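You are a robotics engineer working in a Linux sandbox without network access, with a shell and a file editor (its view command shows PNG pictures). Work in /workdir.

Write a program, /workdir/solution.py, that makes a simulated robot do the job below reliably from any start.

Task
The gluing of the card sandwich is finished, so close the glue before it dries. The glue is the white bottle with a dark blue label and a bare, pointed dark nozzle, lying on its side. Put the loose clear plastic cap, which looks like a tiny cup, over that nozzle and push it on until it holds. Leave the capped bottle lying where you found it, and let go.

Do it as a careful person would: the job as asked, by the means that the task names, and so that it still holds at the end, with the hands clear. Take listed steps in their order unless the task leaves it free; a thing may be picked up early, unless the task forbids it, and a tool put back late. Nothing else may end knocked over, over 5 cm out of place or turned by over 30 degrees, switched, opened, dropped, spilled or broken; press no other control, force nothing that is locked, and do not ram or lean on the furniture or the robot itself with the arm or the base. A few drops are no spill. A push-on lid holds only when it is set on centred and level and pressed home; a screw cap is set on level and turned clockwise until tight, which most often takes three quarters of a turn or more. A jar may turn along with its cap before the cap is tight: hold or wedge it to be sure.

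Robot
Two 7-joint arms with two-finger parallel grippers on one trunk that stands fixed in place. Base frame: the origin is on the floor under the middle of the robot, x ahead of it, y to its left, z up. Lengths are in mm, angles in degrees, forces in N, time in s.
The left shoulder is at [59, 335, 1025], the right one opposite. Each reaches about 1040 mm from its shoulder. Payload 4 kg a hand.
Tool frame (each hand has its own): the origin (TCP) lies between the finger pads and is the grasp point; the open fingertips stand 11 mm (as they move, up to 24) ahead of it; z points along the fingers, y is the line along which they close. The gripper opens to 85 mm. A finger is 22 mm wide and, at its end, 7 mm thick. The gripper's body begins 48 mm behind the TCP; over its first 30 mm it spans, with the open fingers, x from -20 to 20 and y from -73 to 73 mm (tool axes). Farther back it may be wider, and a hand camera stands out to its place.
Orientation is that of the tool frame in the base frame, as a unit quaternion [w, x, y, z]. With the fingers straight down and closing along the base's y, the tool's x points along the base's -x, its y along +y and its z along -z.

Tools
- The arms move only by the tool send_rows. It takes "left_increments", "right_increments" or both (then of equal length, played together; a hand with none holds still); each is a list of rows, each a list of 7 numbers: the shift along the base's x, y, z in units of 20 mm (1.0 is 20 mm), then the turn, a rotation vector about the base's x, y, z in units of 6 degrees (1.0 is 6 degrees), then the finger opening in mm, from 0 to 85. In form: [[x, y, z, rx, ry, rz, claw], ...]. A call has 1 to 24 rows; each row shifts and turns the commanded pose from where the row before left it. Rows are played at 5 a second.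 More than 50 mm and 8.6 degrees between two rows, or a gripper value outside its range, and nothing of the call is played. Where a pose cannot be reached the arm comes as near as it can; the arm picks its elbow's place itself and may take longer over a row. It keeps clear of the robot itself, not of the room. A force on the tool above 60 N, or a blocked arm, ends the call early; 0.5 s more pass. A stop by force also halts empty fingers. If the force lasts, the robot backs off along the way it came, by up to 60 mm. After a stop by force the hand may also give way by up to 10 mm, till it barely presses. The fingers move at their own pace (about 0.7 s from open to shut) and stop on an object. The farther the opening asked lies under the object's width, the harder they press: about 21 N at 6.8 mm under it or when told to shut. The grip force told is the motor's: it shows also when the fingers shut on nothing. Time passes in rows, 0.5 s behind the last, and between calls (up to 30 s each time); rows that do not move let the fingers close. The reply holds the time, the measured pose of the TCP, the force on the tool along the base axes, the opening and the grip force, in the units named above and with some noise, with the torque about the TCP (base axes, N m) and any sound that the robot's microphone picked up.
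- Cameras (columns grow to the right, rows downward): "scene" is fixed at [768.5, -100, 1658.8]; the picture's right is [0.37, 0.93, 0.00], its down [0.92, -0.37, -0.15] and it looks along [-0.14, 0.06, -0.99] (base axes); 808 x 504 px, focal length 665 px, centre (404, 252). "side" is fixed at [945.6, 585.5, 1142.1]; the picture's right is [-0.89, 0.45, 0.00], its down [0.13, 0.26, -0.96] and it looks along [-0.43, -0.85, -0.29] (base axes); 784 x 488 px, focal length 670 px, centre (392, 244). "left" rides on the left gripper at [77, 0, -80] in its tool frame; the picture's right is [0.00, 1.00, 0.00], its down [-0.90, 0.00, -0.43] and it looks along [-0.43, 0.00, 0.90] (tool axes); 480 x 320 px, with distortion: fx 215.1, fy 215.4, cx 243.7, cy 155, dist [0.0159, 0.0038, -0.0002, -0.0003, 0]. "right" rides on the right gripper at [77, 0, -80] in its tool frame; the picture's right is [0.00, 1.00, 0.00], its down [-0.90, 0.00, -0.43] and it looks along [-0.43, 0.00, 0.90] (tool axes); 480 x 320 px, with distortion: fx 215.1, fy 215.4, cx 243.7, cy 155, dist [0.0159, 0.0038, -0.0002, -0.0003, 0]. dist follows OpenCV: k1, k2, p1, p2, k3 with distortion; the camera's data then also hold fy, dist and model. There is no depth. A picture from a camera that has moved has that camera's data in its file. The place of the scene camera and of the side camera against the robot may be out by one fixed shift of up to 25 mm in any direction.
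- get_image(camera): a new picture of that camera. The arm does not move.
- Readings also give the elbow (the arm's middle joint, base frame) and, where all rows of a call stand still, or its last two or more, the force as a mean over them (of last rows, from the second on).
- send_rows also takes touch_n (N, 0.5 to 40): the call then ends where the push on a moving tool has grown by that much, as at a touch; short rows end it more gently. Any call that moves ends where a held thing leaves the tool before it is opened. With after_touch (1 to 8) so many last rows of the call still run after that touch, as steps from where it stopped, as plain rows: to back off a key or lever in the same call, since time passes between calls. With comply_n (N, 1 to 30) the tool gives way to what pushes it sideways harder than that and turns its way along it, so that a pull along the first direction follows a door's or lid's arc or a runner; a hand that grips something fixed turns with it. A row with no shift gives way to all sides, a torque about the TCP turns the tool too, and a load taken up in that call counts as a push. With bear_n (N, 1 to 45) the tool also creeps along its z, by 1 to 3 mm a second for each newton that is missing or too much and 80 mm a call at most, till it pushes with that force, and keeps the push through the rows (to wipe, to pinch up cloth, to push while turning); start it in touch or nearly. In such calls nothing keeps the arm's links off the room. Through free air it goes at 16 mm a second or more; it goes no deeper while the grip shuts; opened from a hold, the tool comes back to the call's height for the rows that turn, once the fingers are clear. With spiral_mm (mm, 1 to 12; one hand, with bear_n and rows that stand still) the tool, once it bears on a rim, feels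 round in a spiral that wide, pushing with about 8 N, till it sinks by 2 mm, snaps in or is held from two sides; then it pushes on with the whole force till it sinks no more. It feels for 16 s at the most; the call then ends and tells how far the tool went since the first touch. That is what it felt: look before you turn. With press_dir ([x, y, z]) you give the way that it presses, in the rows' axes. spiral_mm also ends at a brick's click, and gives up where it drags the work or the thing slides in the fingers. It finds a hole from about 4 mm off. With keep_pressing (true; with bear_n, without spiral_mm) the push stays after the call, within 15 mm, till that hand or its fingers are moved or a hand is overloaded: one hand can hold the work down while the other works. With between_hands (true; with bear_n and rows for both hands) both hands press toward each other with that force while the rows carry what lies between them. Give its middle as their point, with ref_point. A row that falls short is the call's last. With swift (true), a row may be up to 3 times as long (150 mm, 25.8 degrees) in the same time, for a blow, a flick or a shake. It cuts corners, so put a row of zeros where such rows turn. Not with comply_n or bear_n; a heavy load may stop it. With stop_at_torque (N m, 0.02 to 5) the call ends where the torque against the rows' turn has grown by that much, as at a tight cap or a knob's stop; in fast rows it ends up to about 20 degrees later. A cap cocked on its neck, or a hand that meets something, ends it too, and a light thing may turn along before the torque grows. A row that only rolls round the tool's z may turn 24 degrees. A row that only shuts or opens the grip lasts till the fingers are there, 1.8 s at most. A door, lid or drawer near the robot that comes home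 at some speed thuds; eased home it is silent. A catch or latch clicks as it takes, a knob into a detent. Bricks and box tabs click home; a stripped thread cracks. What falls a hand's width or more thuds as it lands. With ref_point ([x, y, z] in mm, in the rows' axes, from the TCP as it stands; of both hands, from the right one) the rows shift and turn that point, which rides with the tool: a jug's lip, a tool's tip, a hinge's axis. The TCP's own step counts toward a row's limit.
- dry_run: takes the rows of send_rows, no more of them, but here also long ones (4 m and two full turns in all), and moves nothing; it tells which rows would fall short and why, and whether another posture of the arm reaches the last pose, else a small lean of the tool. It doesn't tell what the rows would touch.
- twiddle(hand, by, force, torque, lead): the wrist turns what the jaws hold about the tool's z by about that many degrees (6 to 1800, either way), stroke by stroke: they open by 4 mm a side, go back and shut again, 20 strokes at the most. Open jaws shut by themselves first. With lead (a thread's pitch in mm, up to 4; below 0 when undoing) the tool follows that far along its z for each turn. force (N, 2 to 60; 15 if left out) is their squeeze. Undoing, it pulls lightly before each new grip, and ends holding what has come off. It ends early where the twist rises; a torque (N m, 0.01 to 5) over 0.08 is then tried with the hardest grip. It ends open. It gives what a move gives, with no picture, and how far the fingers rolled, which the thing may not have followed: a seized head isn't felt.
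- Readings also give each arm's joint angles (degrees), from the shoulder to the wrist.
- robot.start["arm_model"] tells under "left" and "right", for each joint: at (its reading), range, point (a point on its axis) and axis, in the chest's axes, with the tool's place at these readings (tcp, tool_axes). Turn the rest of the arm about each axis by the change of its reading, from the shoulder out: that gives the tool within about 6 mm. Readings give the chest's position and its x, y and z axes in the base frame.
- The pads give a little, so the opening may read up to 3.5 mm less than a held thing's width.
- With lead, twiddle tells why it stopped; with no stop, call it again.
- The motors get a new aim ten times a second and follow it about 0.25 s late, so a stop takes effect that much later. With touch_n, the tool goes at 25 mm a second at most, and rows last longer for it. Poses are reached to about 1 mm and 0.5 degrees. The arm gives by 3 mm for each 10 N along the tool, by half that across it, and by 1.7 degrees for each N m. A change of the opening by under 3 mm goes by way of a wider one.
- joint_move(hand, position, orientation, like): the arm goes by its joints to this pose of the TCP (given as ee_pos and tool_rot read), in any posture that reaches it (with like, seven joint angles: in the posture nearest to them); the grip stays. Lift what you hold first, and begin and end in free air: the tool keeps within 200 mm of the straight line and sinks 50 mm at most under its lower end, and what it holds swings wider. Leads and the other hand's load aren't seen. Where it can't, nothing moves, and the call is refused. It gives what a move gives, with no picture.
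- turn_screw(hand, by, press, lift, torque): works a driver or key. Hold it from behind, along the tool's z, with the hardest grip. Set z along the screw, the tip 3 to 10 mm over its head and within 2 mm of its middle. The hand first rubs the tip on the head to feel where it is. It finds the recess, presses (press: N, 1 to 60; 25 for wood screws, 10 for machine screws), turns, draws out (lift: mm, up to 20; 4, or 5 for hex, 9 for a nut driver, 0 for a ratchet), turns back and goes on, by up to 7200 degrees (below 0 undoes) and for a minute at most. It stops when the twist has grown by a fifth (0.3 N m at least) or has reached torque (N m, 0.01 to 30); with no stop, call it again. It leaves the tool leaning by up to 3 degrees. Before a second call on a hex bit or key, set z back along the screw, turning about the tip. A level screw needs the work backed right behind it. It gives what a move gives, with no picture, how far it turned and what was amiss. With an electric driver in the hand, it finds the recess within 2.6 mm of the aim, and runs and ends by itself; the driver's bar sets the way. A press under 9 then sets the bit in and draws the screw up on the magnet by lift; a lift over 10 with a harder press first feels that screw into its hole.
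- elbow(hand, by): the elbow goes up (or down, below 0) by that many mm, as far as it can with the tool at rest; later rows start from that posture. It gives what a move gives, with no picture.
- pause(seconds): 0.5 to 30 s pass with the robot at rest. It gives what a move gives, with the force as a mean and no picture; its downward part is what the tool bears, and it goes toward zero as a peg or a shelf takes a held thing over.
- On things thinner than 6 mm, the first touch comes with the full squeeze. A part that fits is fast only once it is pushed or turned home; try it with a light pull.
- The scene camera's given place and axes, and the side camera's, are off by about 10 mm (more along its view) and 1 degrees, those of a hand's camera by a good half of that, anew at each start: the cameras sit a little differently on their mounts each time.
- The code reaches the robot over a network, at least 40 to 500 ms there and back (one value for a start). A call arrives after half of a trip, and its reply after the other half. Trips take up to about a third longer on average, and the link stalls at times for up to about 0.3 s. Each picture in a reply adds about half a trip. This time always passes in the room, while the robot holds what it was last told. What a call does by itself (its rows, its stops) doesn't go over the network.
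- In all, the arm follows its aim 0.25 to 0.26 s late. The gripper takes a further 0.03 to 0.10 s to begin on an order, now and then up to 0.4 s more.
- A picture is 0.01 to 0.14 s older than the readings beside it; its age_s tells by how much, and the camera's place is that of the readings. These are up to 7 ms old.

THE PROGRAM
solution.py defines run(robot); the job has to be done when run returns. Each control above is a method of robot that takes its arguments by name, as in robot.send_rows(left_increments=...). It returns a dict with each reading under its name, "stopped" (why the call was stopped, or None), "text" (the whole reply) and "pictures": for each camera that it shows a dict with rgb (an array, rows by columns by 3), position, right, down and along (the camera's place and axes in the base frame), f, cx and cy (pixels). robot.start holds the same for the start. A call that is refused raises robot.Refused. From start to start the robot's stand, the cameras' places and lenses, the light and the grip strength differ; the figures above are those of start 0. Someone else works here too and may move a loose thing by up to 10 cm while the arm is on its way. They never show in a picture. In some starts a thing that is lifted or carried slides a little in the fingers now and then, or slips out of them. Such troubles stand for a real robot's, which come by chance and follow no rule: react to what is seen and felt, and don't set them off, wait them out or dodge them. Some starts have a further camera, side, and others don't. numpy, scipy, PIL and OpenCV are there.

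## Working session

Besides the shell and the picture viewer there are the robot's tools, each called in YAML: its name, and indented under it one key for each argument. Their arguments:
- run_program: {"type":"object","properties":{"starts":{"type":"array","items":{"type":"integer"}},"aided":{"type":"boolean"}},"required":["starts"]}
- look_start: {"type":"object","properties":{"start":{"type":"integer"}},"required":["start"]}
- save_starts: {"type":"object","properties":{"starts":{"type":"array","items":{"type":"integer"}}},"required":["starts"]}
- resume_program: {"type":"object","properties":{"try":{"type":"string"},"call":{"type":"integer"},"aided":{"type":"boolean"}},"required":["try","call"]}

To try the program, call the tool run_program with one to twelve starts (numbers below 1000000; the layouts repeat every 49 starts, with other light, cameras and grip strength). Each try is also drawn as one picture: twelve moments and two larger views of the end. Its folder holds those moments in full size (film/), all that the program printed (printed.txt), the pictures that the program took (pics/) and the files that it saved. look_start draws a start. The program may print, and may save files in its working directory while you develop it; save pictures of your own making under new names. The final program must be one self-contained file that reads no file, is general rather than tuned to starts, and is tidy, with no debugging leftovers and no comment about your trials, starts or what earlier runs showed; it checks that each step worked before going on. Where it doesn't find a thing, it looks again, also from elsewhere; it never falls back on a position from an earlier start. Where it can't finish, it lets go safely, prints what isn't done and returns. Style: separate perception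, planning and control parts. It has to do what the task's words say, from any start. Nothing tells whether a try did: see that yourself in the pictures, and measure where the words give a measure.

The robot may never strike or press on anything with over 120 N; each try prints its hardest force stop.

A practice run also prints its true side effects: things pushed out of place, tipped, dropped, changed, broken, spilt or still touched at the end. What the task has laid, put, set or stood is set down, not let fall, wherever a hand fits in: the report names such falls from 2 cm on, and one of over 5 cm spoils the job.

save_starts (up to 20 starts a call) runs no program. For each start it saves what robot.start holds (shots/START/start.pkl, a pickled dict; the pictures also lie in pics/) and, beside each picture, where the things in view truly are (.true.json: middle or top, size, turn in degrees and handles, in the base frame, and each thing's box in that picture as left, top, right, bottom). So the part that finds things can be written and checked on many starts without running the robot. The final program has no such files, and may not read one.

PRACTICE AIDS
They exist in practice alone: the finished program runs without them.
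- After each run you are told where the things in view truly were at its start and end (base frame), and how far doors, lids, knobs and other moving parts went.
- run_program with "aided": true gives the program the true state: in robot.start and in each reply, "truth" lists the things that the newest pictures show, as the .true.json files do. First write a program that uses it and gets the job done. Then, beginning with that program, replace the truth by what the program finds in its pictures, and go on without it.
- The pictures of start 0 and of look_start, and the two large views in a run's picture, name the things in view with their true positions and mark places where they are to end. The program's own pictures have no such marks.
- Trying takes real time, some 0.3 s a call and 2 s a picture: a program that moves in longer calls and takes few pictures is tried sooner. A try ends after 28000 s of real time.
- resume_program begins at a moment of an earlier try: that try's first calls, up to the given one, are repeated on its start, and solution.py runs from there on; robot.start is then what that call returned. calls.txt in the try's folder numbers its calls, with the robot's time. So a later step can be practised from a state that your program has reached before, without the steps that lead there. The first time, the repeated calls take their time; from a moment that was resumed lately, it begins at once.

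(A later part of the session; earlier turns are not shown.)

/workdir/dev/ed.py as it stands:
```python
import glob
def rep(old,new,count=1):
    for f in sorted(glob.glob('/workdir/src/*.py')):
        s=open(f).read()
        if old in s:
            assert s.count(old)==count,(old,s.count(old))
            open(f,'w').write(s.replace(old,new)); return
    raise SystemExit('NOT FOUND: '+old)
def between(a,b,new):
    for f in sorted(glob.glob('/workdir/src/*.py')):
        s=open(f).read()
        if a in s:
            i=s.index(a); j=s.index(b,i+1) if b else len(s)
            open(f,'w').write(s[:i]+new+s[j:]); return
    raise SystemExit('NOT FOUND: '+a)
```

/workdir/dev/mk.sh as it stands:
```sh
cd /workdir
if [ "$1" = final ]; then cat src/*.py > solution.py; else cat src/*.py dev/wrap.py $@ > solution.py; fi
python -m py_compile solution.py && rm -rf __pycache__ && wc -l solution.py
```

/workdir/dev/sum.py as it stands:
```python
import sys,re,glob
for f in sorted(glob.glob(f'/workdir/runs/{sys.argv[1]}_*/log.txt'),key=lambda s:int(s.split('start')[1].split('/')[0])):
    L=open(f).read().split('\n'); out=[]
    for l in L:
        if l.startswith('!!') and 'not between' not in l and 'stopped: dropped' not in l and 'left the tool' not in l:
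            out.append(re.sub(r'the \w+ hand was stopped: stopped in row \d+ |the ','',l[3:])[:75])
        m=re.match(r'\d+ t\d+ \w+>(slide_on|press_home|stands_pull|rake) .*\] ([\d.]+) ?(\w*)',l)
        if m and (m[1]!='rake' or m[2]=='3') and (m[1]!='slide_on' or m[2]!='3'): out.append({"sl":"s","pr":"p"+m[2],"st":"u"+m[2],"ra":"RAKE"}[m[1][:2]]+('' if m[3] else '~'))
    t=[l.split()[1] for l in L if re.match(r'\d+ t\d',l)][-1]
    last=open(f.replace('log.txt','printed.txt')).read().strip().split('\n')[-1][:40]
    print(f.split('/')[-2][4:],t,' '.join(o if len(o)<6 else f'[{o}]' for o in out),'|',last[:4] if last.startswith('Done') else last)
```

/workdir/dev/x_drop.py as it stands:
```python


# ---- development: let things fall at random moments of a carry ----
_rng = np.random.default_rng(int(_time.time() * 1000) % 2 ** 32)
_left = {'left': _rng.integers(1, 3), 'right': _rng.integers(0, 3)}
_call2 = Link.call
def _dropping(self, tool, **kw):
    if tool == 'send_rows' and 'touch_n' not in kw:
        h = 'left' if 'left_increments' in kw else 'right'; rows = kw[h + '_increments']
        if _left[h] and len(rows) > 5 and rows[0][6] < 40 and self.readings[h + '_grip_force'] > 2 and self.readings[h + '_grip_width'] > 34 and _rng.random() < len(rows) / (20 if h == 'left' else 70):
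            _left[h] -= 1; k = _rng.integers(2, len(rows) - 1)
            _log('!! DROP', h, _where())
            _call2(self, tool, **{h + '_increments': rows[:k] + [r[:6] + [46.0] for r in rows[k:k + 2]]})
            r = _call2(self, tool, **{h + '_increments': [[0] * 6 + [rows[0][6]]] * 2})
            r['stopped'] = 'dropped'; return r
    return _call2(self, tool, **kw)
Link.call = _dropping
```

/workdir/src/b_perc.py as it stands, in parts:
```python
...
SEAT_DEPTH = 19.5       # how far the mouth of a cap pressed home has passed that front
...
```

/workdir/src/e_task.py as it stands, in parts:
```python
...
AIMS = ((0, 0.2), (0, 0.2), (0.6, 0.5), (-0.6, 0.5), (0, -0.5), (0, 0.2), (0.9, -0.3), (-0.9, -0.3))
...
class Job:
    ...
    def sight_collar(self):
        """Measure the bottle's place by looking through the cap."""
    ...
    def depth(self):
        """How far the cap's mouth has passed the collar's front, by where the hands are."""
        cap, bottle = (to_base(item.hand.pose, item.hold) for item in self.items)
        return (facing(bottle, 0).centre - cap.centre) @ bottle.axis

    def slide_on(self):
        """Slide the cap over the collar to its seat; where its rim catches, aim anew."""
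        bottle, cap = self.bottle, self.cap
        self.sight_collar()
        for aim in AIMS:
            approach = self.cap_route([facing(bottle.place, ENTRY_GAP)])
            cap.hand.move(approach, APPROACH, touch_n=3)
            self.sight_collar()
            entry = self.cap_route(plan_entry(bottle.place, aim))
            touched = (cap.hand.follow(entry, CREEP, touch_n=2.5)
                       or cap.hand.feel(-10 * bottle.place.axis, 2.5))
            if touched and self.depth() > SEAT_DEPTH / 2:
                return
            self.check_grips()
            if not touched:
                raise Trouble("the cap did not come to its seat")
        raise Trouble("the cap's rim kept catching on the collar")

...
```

```bash
cd /workdir && python dev/sum.py 034 | cut -c1-400; grep -h "secure\|depth" runs/034_start{1146,1247,33,3,843}/log.txt | tr '\n' ' '; echo; grep "find_mount\|find_held\|find_collar\|track_held\|slide_on\|!!\|secure" runs/034_start136/log.txt | sed 's/stopped in row \([0-9]*\) ([a-z]* hand): the force on the tool changed by as much as was asked/STOP\1/; s/; the commanded.*got//; s/ j\[.*\]//' | cut -c1-200 | head -60
```

```text
start3 t161 s p13 p18 u3 | Done
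start33 t172 s p13 p18 u3 | Done
start136 t417 s s s s s s s s [join>slide_on cap's rim kept catching on collar] s s s s s s s s [join>slide_on cap's rim kept catching on collar] s s s s s s s s [join>slide_on cap's rim kept catching on collar] s [join>slide_on (left hand): force on tool changed by as much as was asked; c] s s s s s s s s [join>slide_on cap's rim kept catching on collar] s s s p13 p18 u3 | Done
start843 t180 s p13 p18 p24 u3 | Done
start1146 t228 s p13 u3 | Done
start1247 t300 s s p13 u3 | Done
  secure off -1.8 past 7.4   depth 13.5   secure off -1.1 past 11.6   secure off -1.0 past 11.5   depth 0.4   depth 15.1   secure off -1.2 past 7.6   depth 14.6   depth 17.4   secure off -0.5 past 7.0   depth 13.6   depth 16.5   secure off 1.4 past 6.9   depth 11.4   depth 15.1   depth 17.0 
  8 find_mount 0.3s (-2.8 -0.3 -12.5 -0.0 -0.1 -0.1)
  9 find_mount 0.3s (4.7 6.3 10.6 -0.0 0.2 0.7)
  12 find_mount 0.5s (4.7 6.4 10.6 0.0 0.3 0.8)
  15 find_mount 0.7s (4.7 6.4 10.6 0.0 0.3 0.8)
  18 find_mount 0.9s (4.7 6.4 10.6 0.0 0.4 0.8)
  21 find_mount 0.5s (-2.8 -0.3 -12.5 0.0 -0.1 -0.2)
  24 find_mount 0.8s (-2.7 -0.3 -12.5 0.0 -0.2 -0.2)
  44 find_held_cap 0.2s (715.3 103.4 809.5) h-79 p-30 0.65 slid(0.4 -0.3 -0.5) 1.6 T(713.0 108.0 813.0) y-26.0 t60 #44
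  47 find_held_cap 0.1s (716.7 105.6 809.7) h-49 p-25 0.77 slid(0.2 -0.3 -0.5) 1.7 T(713.0 108.0 813.0) y2.0 t64 #47
  56 find_held_bottle 0.7s (747.7 -81.8 801.6) h100 p9 0.67 slid(3.1 0.0 -0.9) 0.8 T(747.0 -80.0 801.0) y8.0 t81 #56
  secure off 3.9 past 12.6
  59 track_held_cap 0.0s 0.79 slid(0.0 0.0 0.0) 0.0
  59 find_collar 0.1s (749.6 -84.9 798.2) h100 p9 0.78 moved(-5.1 -2.6 1.9) T(747.0 -80.0 801.0) y8.0 t82 #59 C(727.0 32.0 822.0) y4.0 t81 #59
60 t108 join>slide_on L n11 (728.3 6.6 820.3) F(0.2 -0.8 0.7) ask32.0 w40.2 g33.1 og4.8 3   
  61 track_held_cap 0.0s 0.77 slid(0.0 0.0 0.0) 0.0
  61 find_collar 0.1s (749.0 -85.9 797.8) h100 p9 0.73 moved(-0.9 -0.3 -0.8) T(747.0 -80.0 801.0) y8.0 t82 #61 C(735.0 -3.0 813.0) y3.0 t81 #61
62 t112 join>slide_on L n21 (731.0 -14.0 816.2) F(-0.5 0.2 -0.7) ask32.0 w40.2 g33.1 og4.9 2.5 STOP17  
63 t114 join>slide_on L n5 (729.5 0.7 820.2) F(-0.2 -0.2 -0.1) ask32.0 w40.2 g33.5 og4.7 3   
  64 track_held_cap 0.0s 0.76 slid(0.0 0.0 0.0) 0.0
  64 find_collar 0.1s (749.8 -87.2 797.7) h100 p9 0.76 moved(-1.0 0.0 0.1) T(748.0 -81.0 800.0) y7.0 t81 #64 C(736.0 -9.0 813.0) y3.0 t80 #64
65 t118 join>slide_on L n21 (731.9 -16.4 814.6) F(0.3 1.6 -0.1) ask32.0 w40.2 g32.5 og4.1 2.5 STOP17  
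66 t120 join>slide_on L n5 (728.5 -1.6 819.4) F(-1.0 0.5 0.1) ask32.0 w40.2 g33.3 og4.7 3   
  67 track_held_cap 0.0s 0.74 slid(0.0 0.0 0.0) 0.0
  67 find_collar 0.1s (749.5 -88.4 796.7) h100 p9 0.75 moved(0.2 -1.0 -0.4) T(748.0 -83.0 800.0) y8.0 t82 #67 C(735.0 -11.0 812.0) y4.0 t81 #67
68 t124 join>slide_on L n21 (732.3 -16.7 814.8) F(-0.1 -0.3 -1.4) ask32.0 w40.2 g33.6 og4.5 2.5 STOP17  
69 t125 join>slide_on L n5 (729.9 -2.3 819.0) F(0.5 0.0 0.3) ask32.0 w40.2 g33.3 og5.1 3   
  70 track_held_cap 0.0s 0.76 slid(0.0 0.0 0.0) 0.0
  70 find_collar 0.1s (750.3 -88.9 797.0) h100 p9 0.73 moved(-0.1 -0.4 0.4) T(748.0 -83.0 800.0) y8.0 t82 #70 C(736.0 -12.0 812.0) y3.0 t80 #70
71 t128 join>slide_on L n22 (729.2 -5.9 818.5) F(0.2 0.4 0.3) ask32.0 w40.2 g32.6 og4.6 2.5 STOP10  
72 t129 join>slide_on L n2 (729.8 -3.6 816.2) F(-0.9 0.0 -0.1) ask32.0 w40.2 g33.1 og4.4 3   
  73 track_held_cap 0.0s 0.78 slid(0.0 0.0 0.0) 0.0
  73 find_collar 0.1s (750.7 -91.0 796.5) h100 p9 0.80 moved(-0.7 0.1 -0.1) T(749.0 -85.0 800.0) y8.0 t82 #73 C(736.0 -13.0 809.0) y3.0 t80 #73
74 t132 join>slide_on L n22 (731.9 -7.7 818.1) F(-0.4 0.1 -0.5) ask32.0 w40.2 g33.4 og4.4 2.5 STOP10  
75 t133 join>slide_on L n2 (730.3 -6.2 816.4) F(-0.2 0.2 0.5) ask32.0 w40.2 g33.2 og4.3 3   
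  76 track_held_cap 0.0s 0.77 slid(0.0 0.0 0.0) 0.0
  76 find_collar 0.1s (751.1 -92.6 795.5) h100 p9 0.79 moved(-0.1 -0.3 0.0) T(749.0 -87.0 799.0) y8.0 t83 #76 C(737.0 -15.0 809.0) y3.0 t80 #76
77 t137 join>slide_on L n22 (733.8 -21.5 814.1) F(-0.1 -0.8 -0.6) ask32.0 w40.2 g33.3 og4.4 2.5 STOP18  
78 t139 join>slide_on L n5 (731.9 -6.1 817.1) F(0.7 -0.5 -0.5) ask32.0 w40.2 g34.3 og4.3 3   
  79 track_held_cap 0.0s 0.76 slid(0.0 0.0 0.0) 0.0
  79 find_collar 0.1s (751.7 -93.7 795.2) h100 p9 0.75 moved(-0.2 -0.2 0.3) T(750.0 -88.0 799.0) y8.0 t83 #79 C(738.0 -15.0 810.0) y3.0 t80 #79
80 t142 join>slide_on L n21 (732.9 -11.3 817.1) F(-0.1 0.5 -0.1) ask32.0 w40.2 g33.1 og5.0 2.5 STOP9  
81 t143 join>slide_on L n2 (731.0 -9.6 815.8) F(-0.1 0.2 -0.1) ask32.0 w40.2 g33.0 og4.7 3   
  82 track_held_cap 0.0s 0.73 slid(0.0 0.0 0.0) 0.0
  82 find_collar 0.1s (752.2 -95.7 794.1) h100 p9 0.82 moved(-0.1 -0.7 -0.1) T(750.0 -89.0 799.0) y8.0 t83 #82 C(737.0 -19.0 808.0) y3.0 t80 #82
83 t146 join>slide_on L n22 (733.4 -11.4 814.2) F(0.3 0.1 0.9) ask32.0 w40.2 g33.6 og5.6 2.5 STOP10  
!! join>slide_on the cap's rim kept catching on the collar
  89 find_held_cap 0.2s (715.6 101.4 807.3) h-79 p-31 0.59 slid(4.3 0.5 0.2) 0.6 T(713.0 109.0 813.0) y-28.0 t58 #89
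  92 find_held_cap 0.2s (716.4 102.8 810.7) h-50 p-26 0.70 slid(0.3 -0.1 0.0) 0.2 T(713.0 106.0 814.0) y-6.0 t62 #92
  95 find_held_bottle 0.8s (746.4 -80.9 806.7) h99 p5 0.59 slid(6.1 -0.2 3.8) 3.2 T(746.0 -79.0 807.0) y8.0 t85 #95
  secure off 3.4 past 11.4
  98 track_held_cap 0.0s 0.75 slid(0.0 0.0 0.0) 0.0
  98 find_collar 0.1s (747.6 -83.9 805.1) h99 p5 0.73 moved(-4.5 -1.6 1.2) T(746.0 -79.0 807.0) y8.0 t85 #98 C(728.0 34.0 816.0) y4.0 t84 #98
99 t162 join>slide_on L n10 (726.5 9.7 821.4) F(0.5 -0.8 0.1) ask32.0 w40.2 g32.9 og4.8 3   
  100 track_held_cap 0.0s 0.74 slid(0.0 0.0 0.0) 0.0
  100 find_collar 0.1s (747.2 -84.7 804.9) h99 p5 0.74 moved(-0.8 -0.1 -0.6) T(746.0 -79.0 807.0) y8.0 t85 #100 C(733.0 0.0 815.0) y5.0 t85 #100
101 t166 join>slide_on L n21 (730.0 -13.5 818.1) F(-0.5 0.1 -0.2) ask32.0 w40.2 g33.0 og4.3 2.5 STOP18  
102 t168 join>slide_on L n6 (727.9 4.7 819.4) F(0.0 -0.7 -0.2) ask32.0 w40.2 g33.0 og5.1 3   
  103 track_held_cap 0.0s 0.75 slid(0.0 0.0 0.0) 0.0
  103 find_collar 0.1s (747.6 -85.8 804.7) h99 p5 0.71 moved(-0.3 0.0 0.5) T(746.0 -80.0 807.0) y8.0 t85 #103 C(735.0 -6.0 813.0) y5.0 t85 #103
104 t172 join>slide_on L n21 (730.2 -14.1 818.0) F(-0.5 -1.2 -0.5) ask32.0 w40.2 g32.8 og5.2 2.5 STOP17  
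```

```bash
cd /workdir && grep "slide_on.*2.5\|depth" runs/034_start136/log.txt | sed 's/.*stopped in row \([0-9]*\).*/S\1/; s/  depth//' | tr '\n' ' '; echo; cat runs/0[23]*/log.txt | grep "slide_on.*\] 2.5 " | sed 's/.* n\([0-9]*\) .*stopped in row \([0-9]*\).*/\2/' | cut -c1-20 | sort -n | uniq -c | tr '\n' ';'
```

```text
S17  7.5 S17  7.9 S17  7.9 S10  -5.4 S10  -5.5 S18  7.9 S9  -5.1 S10  -5.9 S18  9.5 S17  9.2 S10  -5.0 S18  8.7 S17  8.4 S11  -4.0 S12  -4.0 S18  8.9 S17  9.6 S18  9.5 S11  -4.0 S11  -3.9 S10  -4.3 S19  9.6 S19  9.3 S18  9.0 S18  9.6 S11  -3.6 S18  9.3 S12  -3.5 S17  9.6 S10  -4.2 S11  -4.3 S11  -5.2 S19  8.5 S19  9.4 S19  9.4 S18  9.8  12.7 
      2 4;      1 5;      1 6;      1 7;      2 8;      6 9;     21 10;     18 11;      4 12;      2 15;      4 16;     26 17;     24 18;     18 19;
```

```bash
cd /workdir && cat > /tmp/e3.py <<'EOF'
from ed import *
rep('''        self.sight_collar()
        for aim in AIMS:
''','''        self.sight_collar()
        catch = 0.0     # the depth at which the rim meets the collar
        for aim in AIMS:
''')
rep('''            if touched and self.depth() > SEAT_DEPTH / 2:
                return
''','''            if touched and self.depth() > catch + 5.5:
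                return
            catch = min(catch, self.depth())
''')
EOF
PYTHONPATH=dev python /tmp/e3.py; cat > dev/sh.sh <<'EOF'
sed 's/stopped in row \([0-9]*\) ([a-z]* hand): the force on the tool changed by as much as was asked/STOP\1/; s/; the commanded.*got//; s/ j\[.*\]//' | cut -c1-200
EOF
grep -v find_mount runs/034_start843/log.txt | sh dev/sh.sh | tail -48
```

```text
37 t94 bring_together>inspect_cap L n17 (705.3 115.0 821.8) F(-0.5 -0.2 0.4) ask32.0 w39.5 g33.9 og4.3    
  38 find_held_cap 0.2s (715.4 105.2 811.8) h-81 p-31 0.70 slid(2.8 -0.1 -0.3) 0.6 T(714.0 105.0 812.0) y-28.0 t59 #38
39 bring_together>hold_out_bottle dry right hand would fall short: row 6, 7, 8, 9, 10 (row 6: joint 7 at its end (1 is at the shoulder); short by 5.0 mm and 15.0 degrees; another posture o
40 bring_together>hold_out_bottle dry right hand would fall short: row 4, 5, 6, 7, 8, 9, 10, 11, 12 (row 4: joint 4 at its end (1 is at the shoulder); short by 3.0 mm and 11.0 degrees; ano
41 bring_together>hold_out_bottle dry right hand would fall short: row 6, 7, 8, 9, 10 (row 6: joint 7 at its end (1 is at the shoulder); short by 4.0 mm and 9.0 degrees; another posture of
42 bring_together>hold_out_bottle dry right hand would fall short: row 5, 6, 7, 8, 9 (row 5: joint 4 at its end (1 is at the shoulder); short by 1.0 mm and 3.0 degrees; another posture of 
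43 bring_together>hold_out_bottle dry right hand would fall short: row 6, 7, 8, 9, 10 (row 6: joint 7 at its end (1 is at the shoulder); short by 2.0 mm and 3.0 degrees; another posture of
45 t102 bring_together>hold_out_bottle R n24 (680.6 -141.2 804.4) F(-0.1 -0.5 -2.1) ask37.3 w39.0 g5.0 og33.5    
46 t106 bring_together>hold_out_bottle R n14 (749.9 -100.4 810.9) F(-0.3 0.3 -1.1) ask37.3 w39.0 g4.9 og33.7    
  47 find_held_bottle 1.0s (750.9 -83.3 796.6) h99 p6 0.57 slid(0.5 -0.0 -7.1) 1.4 T(751.0 -86.0 799.0) y8.0 t88 #47
  secure off 1.4 past 6.9
49 t110 join>bring_together L n7 (724.5 42.5 815.7) F(0.4 -0.3 -0.2) ask32.0 w39.5 g33.5 og5.0    
  50 track_held_cap 0.0s 0.74 slid(0.0 0.0 0.0) 0.0
  50 find_collar 0.1s (752.8 -84.0 795.3) h99 p6 0.76 moved(-1.2 -0.7 1.2) T(751.0 -86.0 799.0) y8.0 t88 #50 C(732.0 30.0 809.0) y5.0 t83 #50
51 t113 join>slide_on L n11 (731.7 6.7 812.5) F(0.4 -0.9 0.2) ask32.0 w39.5 g34.3 og5.0 3   
  52 track_held_cap 0.0s 0.80 slid(0.0 0.0 0.0) 0.0
  52 find_collar 0.1s (752.9 -85.2 794.9) h99 p6 0.73 moved(-1.3 -0.2 -0.1) T(751.0 -86.0 799.0) y8.0 t88 #52 C(739.0 -6.0 806.0) y6.0 t83 #52
53 t118 join>slide_on L n22 (734.9 -14.5 808.8) F(0.1 0.4 -0.7) ask32.0 w39.5 g33.8 og4.5 2.5 STOP16  
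  depth 11.4
54 t120 join>press_home R n3 (750.7 -101.7 810.6) F(0.1 0.4 -1.6) ask34.0 w39.0 g19.5 og33.7    
55 t122 join>press_home L n12 (740.3 -31.5 806.0) F(-0.4 0.6 -0.4) ask32.0 w39.5 g33.9 og20.2 13 STOP9  
  depth 15.1
56 t125 join>press_home L n15 (746.1 -53.1 801.0) F(0.5 1.0 -0.5) ask32.0 w39.5 g34.2 og20.3 18 STOP11  
  depth 17.0
57 t129 join>press_home L n19 (755.2 -82.7 795.1) F(-0.1 0.7 0.7) ask32.0 w40.1 g33.7 og20.4 24 STOP15 snap 
58 t130 join>stands_pull L n24 (754.9 -81.4 795.0) F(0.2 -0.9 0.0) ask32.0 w40.1 g34.5 og20.1 3 STOP3  
59 t132 join L n3 (754.8 -82.0 796.2) F(0.0 -1.5 2.8) ask56.0 w56.8 g0.1 og20.0    
60 t138 join L n24 (746.9 14.6 799.6) F(-0.2 -0.5 0.7) ask56.0 w56.3 g0.0 og20.2    
61 t140 join L n9 (745.0 46.6 801.7) F(0.0 -0.1 -0.5) ask56.0 w56.3 g0.0 og19.9    
62 t143 join>draw_back L n9 (683.0 110.3 861.0) F(-0.5 -0.1 0.1) ask56.0 w56.3 g0.1 og20.0    
63 t145 join>draw_back L n3 (683.1 110.2 860.9) F(0.0 -0.7 -0.6) ask85.0 w85.1 g0.2 og20.4    
  64 find_held_bottle 0.8s (765.3 -144.3 787.2) h93 p-0 0.55 slid(1.1 0.7 1.2) 3.0 T(765.0 -145.0 789.0) y3.0 t93 #64
65 put_back>set_down dry right hand would fall short: row 7, 8, 9, 10, 11 (row 7: joint 5, 7 at its end (1 is at the shoulder); short by 1.0 mm and 5.0 degrees; another postur
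66 put_back>set_down dry right hand would fall short: row 4, 5, 6, 7, 8, 9 (row 4: joint 4 at its end (1 is at the shoulder); short by 2.0 mm and 15.0 degrees; another posture
67 put_back>set_down dry right hand would fall short: row 7, 8, 9, 10, 11 (row 7: joint 5, 7 at its end (1 is at the shoulder); short by 1.0 mm and 5.0 degrees; another postur
68 put_back>set_down dry right hand would fall short: row 5, 6 (row 5: joint 4 at its end (1 is at the shoulder); short by 1.0 mm and 6.0 degrees; another posture of the arm r
69 put_back>set_down dry right hand would fall short: row 7, 8, 9, 10, 11 (row 7: joint 5, 7 at its end (1 is at the shoulder); short by 3.0 mm and 6.0 degrees; another postur
71 t154 put_back>set_down R n24 (680.3 -169.8 807.9) F(1.0 0.6 -0.7) ask34.0 w39.1 g20.3 og0.0    
72 t157 put_back>set_down R n14 (742.1 -147.2 807.4) F(0.8 0.9 -1.4) ask34.0 w38.9 g20.8 og0.1    
73 t159 put_back>set_down R n21 (742.3 -147.0 807.1) F(0.1 0.5 0.3) ask34.0 w38.9 g20.3 og0.0 2 STOP3  
74 t160 put_back>set_down R n2 (741.4 -147.5 808.0) F(-0.4 -0.4 -1.2) ask34.0 w38.9 g20.8 og0.1    
75 t162 set_down>draw_back R n3 (741.9 -147.4 808.5) F(0.3 0.1 1.0) ask50.0 w50.4 g0.3 og0.0    
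76 t164 set_down>draw_back R n6 (718.6 -149.2 868.9) F(-0.6 -0.5 -0.1) ask50.0 w50.4 g0.0 og0.0    
77 t166 set_down>draw_back R n3 (718.7 -149.3 868.6) F(-0.4 1.2 -0.5) ask85.0 w85.4 g0.1 og0.0    
79 t169 search>examine R n11 (661.7 -182.3 840.5) F(-0.6 0.2 -0.2) ask85.0 w85.4 g0.0 og0.2    
  80 find_resting 1.1s bottle (759.2 -168.1 779.8) h-111 p0 0.60 next 0.35 0.29 T(759.0 -168.0 780.0) y159.0 t90 #80
82 t176 withdraw L n15 (499.0 251.4 993.7) F(0.0 0.3 0.0) ask85.0 w85.1 g0.0 og0.1    
84 t180 withdraw R n9 (499.9 -251.5 995.8) F(-0.3 0.3 0.9) ask85.0 w85.4 g0.0 og0.0    
```

```bash
cd /workdir && sh dev/mk.sh dev/x_drop.py
```

```text
1597 solution.py
```

run_program:
  starts: [136,6,7,8,9,10,11,1045]
  aided: true

```text
start 136: the program ran to its end; ended at 380 s after 285 calls; force stops 0; side effects: none; picture: runs/035_start136/film.png
truly, at the start (base frame, mm): glue bottle middle [741.0, -163.0, 779.0], turned 155.0 degrees; clear glue cap middle [770.0, 150.0, 779.0], turned -90.0 degrees
truly, at the end (base frame, mm): glue bottle middle [737.0, -162.0, 780.0], turned 155.0 degrees; clear glue cap middle [715.0, -210.0, 781.0], turned 156.0 degrees
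truly, parts that move: inner tile bottom flap turns from 180 (shut) to 0 (open) degrees: 12.1 at the start, 12.1 to 12.1 on the way, 12.1 at the end; inner tile right flap turns from 180 (shut) to 0 (open) degrees: 28.1 at the start, 28.1 to 28.1 on the way, 28.1 at the end; outer tile bottom flap turns from 180 (shut) to 0 (open) degrees: 10.1 at the start, 10.1 to 10.1 on the way, 10.1 at the end; inner tile left flap turns from 180 (shut) to 0 (open) degrees: 16.1 at the start, 16.1 to 16.1 on the way, 16.1 at the end; outer tile right flap turns from 180 (shut) to 0 (open) degrees: 14.1 at the start, 14.1 to 14.1 on the way, 14.1 at the end; outer tile left flap turns from 180 (shut) to 0 (open) degrees: 9.1 at the start, 9.1 to 9.1 on the way, 9.1 at the end; inner tile top flap turns from 180 (shut) to 0 (open) degrees: 34.1 at the start, 34.1 to 34.1 on the way, 34.1 at the end; outer tile top flap turns from 180 (shut) to 0 (open) degrees: 30.1 at the start, 30.1 to 30.1 on the way, 30.1 at the end
Trouble: the cap is not between the fingers.
Trouble: the left hand was stopped: dropped.
Trouble: the cap is not between the fingers.
Trouble: the cap sat badly between the fingers.
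Trouble: the bottle is not between the fingers.
Trouble: the right hand was stopped: dropped.
Trouble: the bottle sat badly between the fingers.
Done: the glue is closed and lies where it was found.

start 6: the program ran to its end; ended at 308 s after 167 calls; force stops 0; side effects: none; picture: runs/035_start6/film.png
truly, at the start (base frame, mm): glue bottle middle [791.0, -213.0, 779.0], turned 155.0 degrees; clear glue cap middle [820.0, 100.0, 779.0], turned -90.0 degrees
truly, at the end (base frame, mm): glue bottle middle [801.0, -209.0, 780.0], turned 153.0 degrees; clear glue cap middle [779.0, -257.0, 781.0], turned 155.0 degrees
truly, parts that move: inner tile bottom flap turns from 180 (shut) to 0 (open) degrees: 12.1 at the start, 12.1 to 12.1 on the way, 12.1 at the end; inner tile right flap turns from 180 (shut) to 0 (open) degrees: 28.1 at the start, 28.1 to 28.1 on the way, 28.1 at the end; outer tile bottom flap turns from 180 (shut) to 0 (open) degrees: 10.1 at the start, 10.1 to 10.1 on the way, 10.1 at the end; inner tile left flap turns from 180 (shut) to 0 (open) degrees: 16.1 at the start, 16.1 to 16.1 on the way, 16.1 at the end; outer tile right flap turns from 180 (shut) to 0 (open) degrees: 14.1 at the start, 14.1 to 14.1 on the way, 14.1 at the end; outer tile left flap turns from 180 (shut) to 0 (open) degrees: 9.1 at the start, 9.1 to 9.1 on the way, 9.1 at the end; inner tile top flap turns from 180 (shut) to 0 (open) degrees: 34.1 at the start, 34.1 to 34.1 on the way, 34.1 at the end
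Trouble: the cap is not between the fingers.
Trouble: the bottle is not between the fingers.
Trouble: the bottle is not between the fingers.
Done: the glue is closed and lies where it was found.

start 7: the program ran to its end; ended at 416 s after 230 calls; force stops 0; side effects: none; picture: runs/035_start7/film.png
truly, at the start (base frame, mm): glue bottle middle [741.0, -213.0, 779.0], turned 155.0 degrees; clear glue cap middle [770.0, 100.0, 779.0], turned -90.0 degrees
truly, at the end (base frame, mm): glue bottle middle [749.0, -214.0, 780.0], turned 156.0 degrees; clear glue cap middle [726.0, -262.0, 781.0], turned 154.0 degrees
truly, parts that move: inner tile bottom flap turns from 180 (shut) to 0 (open) degrees: 12.1 at the start, 12.1 to 12.1 on the way, 12.1 at the end; inner tile right flap turns from 180 (shut) to 0 (open) degrees: 28.1 at the start, 28.1 to 28.1 on the way, 28.1 at the end; outer tile bottom flap turns from 180 (shut) to 0 (open) degrees: 10.1 at the start, 10.1 to 10.1 on the way, 10.1 at the end; inner tile left flap turns from 180 (shut) to 0 (open) degrees: 16.1 at the start, 16.1 to 16.1 on the way, 16.1 at the end; outer tile right flap turns from 180 (shut) to 0 (open) degrees: 14.1 at the start, 14.1 to 14.1 on the way, 14.1 at the end; outer tile left flap turns from 180 (shut) to 0 (open) degrees: 9.1 at the start, 9.1 to 9.1 on the way, 9.1 at the end; inner tile top flap turns from 180 (shut) to 0 (open) degrees: 34.1 at the start, 34.1 to 34.1 on the way, 34.1 at the end; outer tile top flap turns from 180 (shut) to 0 (open) degrees: 30.1 at the start, 30.1 to 30.1 on the way, 30.1 at the end
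Trouble: the cap is not between the fingers.
Trouble: the bottle is not between the fingers.
Trouble: the cap is not between the fingers.
Trouble: the bottle is not between the fingers.
Trouble: the bottle is not between the fingers.
Trouble: the right hand was stopped: dropped.
Done: the glue is closed and lies where it was found.

start 8: the program ran to its end; ended at 471 s after 231 calls; force stops 0; side effects: glue bottle/cap tipped; glue bottle/cap on the floor; glue bottle was pushed out of place; picture: runs/035_start8/film.png
truly, at the start (base frame, mm): glue bottle middle [791.0, -113.0, 779.0], turned 155.0 degrees; clear glue cap middle [820.0, 200.0, 779.0], turned -90.0 degrees
truly, at the end (base frame, mm): glue bottle middle [840.0, -375.0, 780.0], turned 9.0 degrees
truly, parts that move: inner tile bottom flap turns from 180 (shut) to 0 (open) degrees: 12.1 at the start, 12.1 to 12.1 on the way, 12.1 at the end; inner tile right flap turns from 180 (shut) to 0 (open) degrees: 28.1 at the start, 28.1 to 28.1 on the way, 28.1 at the end; outer tile bottom flap turns from 180 (shut) to 0 (open) degrees: 10.1 at the start, 10.1 to 10.1 on the way, 10.1 at the end; inner tile left flap turns from 180 (shut) to 0 (open) degrees: 16.1 at the start, 16.1 to 16.1 on the way, 16.1 at the end; outer tile right flap turns from 180 (shut) to 0 (open) degrees: 14.1 at the start, 14.1 to 14.1 on the way, 14.1 at the end; outer tile left flap turns from 180 (shut) to 0 (open) degrees: 9.1 at the start, 9.1 to 9.1 on the way, 9.1 at the end; inner tile top flap turns from 180 (shut) to 0 (open) degrees: 34.1 at the start, 34.1 to 34.1 on the way, 34.1 at the end; outer tile top flap turns from 180 (shut) to 0 (open) degrees: 30.1 at the start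, 30.1 to 30.1 on the way, 30.1 at the end
Trouble: the cap is not between the fingers.
Trouble: the cap sat badly between the fingers.
Trouble: the cap is not between the fingers.
Trouble: the bottle is not between the fingers.
Trouble: the cap was not found.
Trouble: the cap was not found.
Trouble: the cap was not found.
Not done: the cap is not on the glue bottle.

start 9: the program ran to its end; ended at 323 s after 228 calls; force stops 0; side effects: none; picture: runs/035_start9/film.png
truly, at the start (base frame, mm): glue bottle middle [841.0, -163.0, 779.0], turned 155.0 degrees; clear glue cap middle [870.0, 150.0, 779.0], turned -90.0 degrees
truly, at the end (base frame, mm): glue bottle middle [836.0, -163.0, 780.0], turned 156.0 degrees; clear glue cap middle [816.0, -212.0, 781.0], turned 157.0 degrees
truly, parts that move: inner tile bottom flap turns from 180 (shut) to 0 (open) degrees: 12.1 at the start, 12.1 to 12.1 on the way, 12.1 at the end; inner tile right flap turns from 180 (shut) to 0 (open) degrees: 28.1 at the start, 28.1 to 28.1 on the way, 28.1 at the end; outer tile bottom flap turns from 180 (shut) to 0 (open) degrees: 10.1 at the start, 10.1 to 10.1 on the way, 10.1 at the end; inner tile left flap turns from 180 (shut) to 0 (open) degrees: 16.1 at the start, 16.1 to 16.1 on the way, 16.1 at the end; outer tile right flap turns from 180 (shut) to 0 (open) degrees: 14.1 at the start, 14.1 to 14.1 on the way, 14.1 at the end; outer tile left flap turns from 180 (shut) to 0 (open) degrees: 9.1 at the start, 9.1 to 9.1 on the way, 9.1 at the end; inner tile top flap turns from 180 (shut) to 0 (open) degrees: 34.1 at the start, 34.1 to 34.1 on the way, 34.1 at the end; outer tile top flap turns from 180 (shut) to 0 (open) degrees: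 30.1 at the start, 30.1 to 30.1 on the way, 30.1 at the end
Trouble: the cap is not between the fingers.
Trouble: the bottle is not between the fingers.
Trouble: the bottle is not between the fingers.
Trouble: the cap is not between the fingers.
Done: the glue is closed and lies where it was found.

start 10: the program ran to its end; ended at 356 s after 201 calls; force stops 0; side effects: none; picture: runs/035_start10/film.png
truly, at the start (base frame, mm): glue bottle middle [741.0, -163.0, 779.0], turned 155.0 degrees
truly, at the end (base frame, mm): glue bottle middle [743.0, -164.0, 780.0], turned 155.0 degrees; clear glue cap middle [721.0, -212.0, 781.0], turned -24.0 degrees
truly, parts that move: inner tile bottom flap turns from 180 (shut) to 0 (open) degrees: 12.1 at the start, 12.1 to 12.1 on the way, 12.1 at the end; inner tile right flap turns from 180 (shut) to 0 (open) degrees: 28.1 at the start, 28.1 to 28.1 on the way, 28.1 at the end; outer tile bottom flap turns from 180 (shut) to 0 (open) degrees: 10.1 at the start, 10.1 to 10.1 on the way, 10.1 at the end; inner tile left flap turns from 180 (shut) to 0 (open) degrees: 16.1 at the start, 16.1 to 16.1 on the way, 16.1 at the end; outer tile right flap turns from 180 (shut) to 0 (open) degrees: 14.1 at the start, 14.1 to 14.1 on the way, 14.1 at the end; outer tile left flap turns from 180 (shut) to 0 (open) degrees: 9.1 at the start, 9.1 to 9.1 on the way, 9.1 at the end; inner tile top flap turns from 180 (shut) to 0 (open) degrees: 34.1 at the start, 34.1 to 34.1 on the way, 34.1 at the end; outer tile top flap turns from 180 (shut) to 0 (open) degrees: 30.1 at the start, 30.1 to 30.1 on the way, 30.1 at the end
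Trouble: the right hand was stopped: dropped.
Trouble: the cap is not between the fingers.
Trouble: the bottle is not between the fingers.
Done: the glue is closed and lies where it was found.

start 11: the program ran to its end; ended at 218 s after 111 calls; force stops 0; side effects: none; picture: runs/035_start11/film.png
truly, at the start (base frame, mm): glue bottle middle [791.0, -163.0, 779.0], turned 155.0 degrees; clear glue cap middle [820.0, 150.0, 779.0], turned -90.0 degrees
truly, at the end (base frame, mm): glue bottle middle [794.0, -163.0, 780.0], turned -20.0 degrees; clear glue cap middle [774.0, -213.0, 781.0], turned -22.0 degrees
truly, parts that move: inner tile bottom flap turns from 180 (shut) to 0 (open) degrees: 12.1 at the start, 12.1 to 12.1 on the way, 12.1 at the end; inner tile right flap turns from 180 (shut) to 0 (open) degrees: 28.1 at the start, 28.1 to 28.1 on the way, 28.1 at the end; outer tile bottom flap turns from 180 (shut) to 0 (open) degrees: 10.1 at the start, 10.1 to 10.1 on the way, 10.1 at the end; inner tile left flap turns from 180 (shut) to 0 (open) degrees: 16.1 at the start, 16.1 to 16.1 on the way, 16.1 at the end; outer tile right flap turns from 180 (shut) to 0 (open) degrees: 14.1 at the start, 14.1 to 14.1 on the way, 14.1 at the end; outer tile left flap turns from 180 (shut) to 0 (open) degrees: 9.1 at the start, 9.1 to 9.1 on the way, 9.1 at the end; inner tile top flap turns from 180 (shut) to 0 (open) degrees: 34.1 at the start, 34.1 to 34.1 on the way, 34.1 at the end
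Trouble: the cap is not between the fingers.
Trouble: the cap is not between the fingers.
Trouble: the right hand fell short.
Done: the glue is closed and lies where it was found.

start 1045: the program ran to its end; ended at 443 s after 275 calls; force stops 0; side effects: none; picture: runs/035_start1045/film.png
truly, at the start (base frame, mm): glue bottle middle [741.0, -163.0, 779.0], turned 155.0 degrees; clear glue cap middle [770.0, 150.0, 779.0], turned -90.0 degrees
truly, at the end (base frame, mm): glue bottle middle [742.0, -166.0, 780.0], turned 156.0 degrees; clear glue cap middle [720.0, -214.0, 781.0], turned 155.0 degrees
truly, parts that move: inner tile bottom flap turns from 180 (shut) to 0 (open) degrees: 12.1 at the start, 12.1 to 12.1 on the way, 12.1 at the end; inner tile right flap turns from 180 (shut) to 0 (open) degrees: 28.1 at the start, 28.1 to 28.1 on the way, 28.1 at the end; outer tile bottom flap turns from 180 (shut) to 0 (open) degrees: 10.1 at the start, 10.1 to 10.1 on the way, 10.1 at the end; inner tile left flap turns from 180 (shut) to 0 (open) degrees: 16.1 at the start, 16.1 to 16.1 on the way, 16.1 at the end; outer tile right flap turns from 180 (shut) to 0 (open) degrees: 14.1 at the start, 14.1 to 14.1 on the way, 14.1 at the end; outer tile left flap turns from 180 (shut) to 0 (open) degrees: 9.1 at the start, 9.1 to 9.1 on the way, 9.1 at the end; inner tile top flap turns from 180 (shut) to 0 (open) degrees: 34.1 at the start, 34.1 to 34.1 on the way, 34.1 at the end
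Trouble: the cap is not between the fingers.
Trouble: the left hand was stopped: dropped.
Trouble: the cap sat badly between the fingers.
Trouble: the cap's rim kept catching on the collar.
Trouble: the cap is not between the fingers.
Trouble: the cap is not between the fingers.
Done: the glue is closed and lies where it was found.
```

```bash
cd /workdir && python dev/sum.py 035 | cut -c1-520; echo; grep "!!\|find_held\|plan_grasps\|plan_meet\|set_down\|find_resting.*cap" runs/035_start8/log.txt | grep -v " dry " | sh dev/sh.sh | head -50
```

```text
start6 t304 [DROP left bring_together>inspect_cap] [DROP right bring_together>hold_out_bottle] s p13 p18 u3 | Done
start7 t412 [DROP left bring_together>inspect_cap] [DROP right examine>make_room] s p13 u3 [DROP right put_back>set_down] | Done
start8 t468 [DROP left bring_together>inspect_cap] [bring_together>inspect_cap cap sat badly between fingers] [DROP left join>bring_together] [DROP right examine>make_room] [fetch_cap>search cap was not found] [fetch_cap>search cap was not found] [fetch_cap>search cap was not found] | Not done: the cap is not on the glue bot
start9 t319 [DROP left bring_together>inspect_cap] s p13 u3 | Done
start10 t352 [DROP right bring_together>hold_out_bottle] [DROP left join>bring_together] [DROP right examine>make_room] s p13 u3 | Done
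start11 t215 [DROP left bring_together>inspect_cap] [DROP left bring_together>inspect_cap] s p13 u3 [put_back>set_down right hand fell short] | Done
start136 t377 [DROP left bring_together>inspect_cap] [DROP left bring_together>inspect_cap] [bring_together>inspect_cap cap sat badly between fingers] [DROP right bring_together>hold_out_bottle] [bring_together>hold_out_bottle bottle sat badly between fingers] s s p13 u3 | Done
start1045 t441 [DROP left bring_together>inspect_cap] [DROP left bring_together>inspect_cap] [bring_together>inspect_cap cap sat badly between fingers] s s s s s s s s [join>slide_on cap's rim kept catching on collar] s p13 u3 | Done

  12 find_resting 7.0s cap (824.5 201.6 779.4) h-80 p-90 0.58 next 0.50 0.49 T(820.0 200.0 779.0) y-90.0 t0 #12
  12 find_resting 7.5s cap (823.4 198.7 778.8) h67 p-90 0.56 next 0.44 0.43 T(820.0 200.0 779.0) y-90.0 t0 #12
  15 find_resting 1.4s cap (821.0 200.4 779.3) h15 p-90 0.77 next 0.46 0.45 T(820.0 200.0 779.0) y-90.0 t0 #15
  15 plan_grasps 0.1s 0.5 o64 z(0.6 -0.1 -0.8) (-1.3 0.0 13.5) h180 p50
  18 find_resting 0.8s cap (820.5 200.7 780.4) h16 p-90 0.72 next 0.38 0.32 T(820.0 200.0 779.0) y-90.0 t0 #18
  21 plan_grasps 0.3s 5.1 o64 z(0.3 0.2 -0.9) (-16.9 0.0 14.8) h180 p-8
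  28 plan_meetings 0.1s 2.7 (799.5 -35.6 802.5) h100 p8 zb(0.4 0.1 -0.9) zc(0.6 -0.6 -0.6)
!! DROP left bring_together>inspect_cap
!! bring_together>inspect_cap the left hand was stopped: dropped
!! inspect_cap>check_grips the cap is not between the fingers
  43 find_resting 1.5s cap (800.0 167.6 780.1) h-9 p-90 0.79 next 0.50 0.47 T(799.0 167.0 779.0) y-72.0 t0 #43
  43 plan_grasps 0.0s 0.5 o64 z(0.6 -0.2 -0.8) (-1.3 0.0 13.5) h180 p50
  46 find_resting 0.6s cap (799.4 167.9 781.1) h0 p-90 0.70 next 0.38 0.30 T(799.0 167.0 779.0) y-72.0 t0 #46
  49 plan_meetings 0.1s 2.7 (799.5 -35.6 803.1) h100 p8 zb(0.4 0.1 -0.9) zc(0.6 -0.6 -0.6)
  58 find_held_cap 0.1s (772.9 145.9 798.2) h-68 p-45 0.66 slid(17.2 -1.7 -9.2) 16.4 T(772.0 146.0 799.0) y-3.0 t46 #58
  61 find_held_cap 0.1s (778.9 154.9 802.3) h-37 p-38 0.69 slid(15.2 -1.8 -9.4) 16.2 T(779.0 153.0 803.0) y23.0 t52 #61
63 t116 inspect_cap>set_down L n17 (810.6 201.8 821.9) F(0.7 -0.4 0.0) ask32.0 w38.9 g18.4 og5.1    
64 t118 inspect_cap>set_down L n18 (810.7 201.7 810.0) F(0.3 -0.1 0.7) ask32.0 w38.9 g18.8 og5.0 2 STOP10  
65 t120 inspect_cap>set_down L n2 (810.8 201.7 810.0) F(0.7 -0.3 -0.8) ask32.0 w38.9 g18.6 og5.0    
66 t121 set_down>draw_back L n3 (811.3 201.5 810.9) F(0.1 -0.3 0.3) ask50.0 w49.8 g0.0 og5.0    
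67 t123 set_down>draw_back L n6 (780.4 209.4 870.5) F(-0.2 -0.8 0.6) ask50.0 w49.8 g0.2 og5.0    
68 t125 set_down>draw_back L n3 (780.4 209.2 870.4) F(0.0 0.0 0.0) ask85.0 w84.9 g0.0 og5.1    
!! bring_together>inspect_cap the cap sat badly between the fingers
  71 find_resting 1.3s cap (821.6 199.5 780.3) h3 p-90 0.76 next 0.43 0.43 T(822.0 199.0 779.0) y-46.0 t0 #71
  71 plan_grasps 0.0s 0.5 o64 z(0.6 -0.1 -0.8) (-1.3 0.0 13.5) h180 p50
  74 find_resting 0.9s cap (821.6 199.7 780.6) h8 p-90 0.72 next 0.41 0.24 T(822.0 199.0 779.0) y-46.0 t0 #74
  77 plan_meetings 0.1s 2.7 (799.5 -35.6 803.0) h100 p8 zb(0.4 0.1 -0.9) zc(0.6 -0.6 -0.6)
  86 find_held_cap 0.1s (765.2 156.4 813.4) h-80 p-32 0.82 slid(0.0 0.1 -1.3) 0.3 T(765.0 155.0 814.0) y4.0 t58 #86
  94 find_held_bottle 0.8s (800.7 -35.5 800.6) h98 p3 0.72 slid(0.2 -0.1 -2.7) 5.4 T(800.0 -35.0 800.0) y-153.0 t87 #94
  97 find_held_bottle 0.8s (798.9 -35.4 803.1) h100 p8 0.70 slid(0.1 0.0 0.0) 0.1 T(798.0 -35.0 803.0) y-128.0 t82 #97
!! DROP left join>bring_together
!! join>bring_together the left hand was stopped: dropped
!! bring_together>check_grips the cap is not between the fingers
  108 find_resting 1.2s cap (709.3 69.8 780.4) h-116 p3 0.09 next 0.08 0.08 T(765.0 155.0 814.0) y4.0 t58 #97
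  111 find_resting 1.1s cap (671.4 75.3 780.5) h54 p3 0.12 next 0.11 0.11 T(765.0 155.0 814.0) y4.0 t58 #97
  114 find_resting 1.4s cap (659.8 98.2 780.5) h-0 p3 0.22 next 0.19 0.16 T(765.0 155.0 814.0) y4.0 t58 #97
  117 find_resting 0.9s cap (751.7 217.6 780.7) h-114 p3 0.11 next 0.10 0.09 T(765.0 155.0 814.0) y4.0 t58 #97
  117 find_resting 2.3s cap (733.4 117.9 778.5) h-127 p3 0.03 next 0.03 0.03 T(765.0 155.0 814.0) y4.0 t58 #97
  120 find_resting 6.3s cap (599.6 175.9 780.7) h91 p3 0.26 next 0.23 0.20 T(765.0 155.0 814.0) y4.0 t58 #97
!! DROP right examine>make_room
!! examine>make_room the right hand was stopped: dropped
!! make_room>check_grips the bottle is not between the fingers
  126 find_resting 1.0s cap (709.1 69.9 780.5) h-115 p3 0.10 next 0.09 0.09 T(765.0 155.0 814.0) y4.0 t58 #97
  129 find_resting 1.0s cap (668.8 80.1 780.5) h-121 p3 0.09 next 0.09 0.08 T(765.0 155.0 814.0) y4.0 t58 #97
  132 find_resting 1.0s cap (660.2 98.1 780.6) h-0 p3 0.23 next 0.16 0.14 T(765.0 155.0 814.0) y4.0 t58 #97
  135 find_resting 0.9s cap (748.1 219.4 780.7) h-112 p3 0.12 next 0.09 0.08 T(765.0 155.0 814.0) y4.0 t58 #97
  135 find_resting 2.6s cap (755.2 125.2 781.4) h-92 p3 0.03 next 0.03 0.02 T(765.0 155.0 814.0) y4.0 t58 #97
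  138 find_resting 5.6s cap (619.5 142.9 780.8) h-89 p3 0.18 next 0.13 0.10 T(765.0 155.0 814.0) y4.0 t58 #97
  141 find_resting 4.2s cap (1009.7 177.9 780.4) h-92 p3 0.19 next 0.16 0.14 T(765.0 155.0 814.0) y4.0 t58 #97
  144 find_resting 3.7s cap (671.6 445.1 780.4) h-180 p3 0.16 next 0.13 0.13 T(765.0 155.0 814.0) y4.0 t58 #97
```

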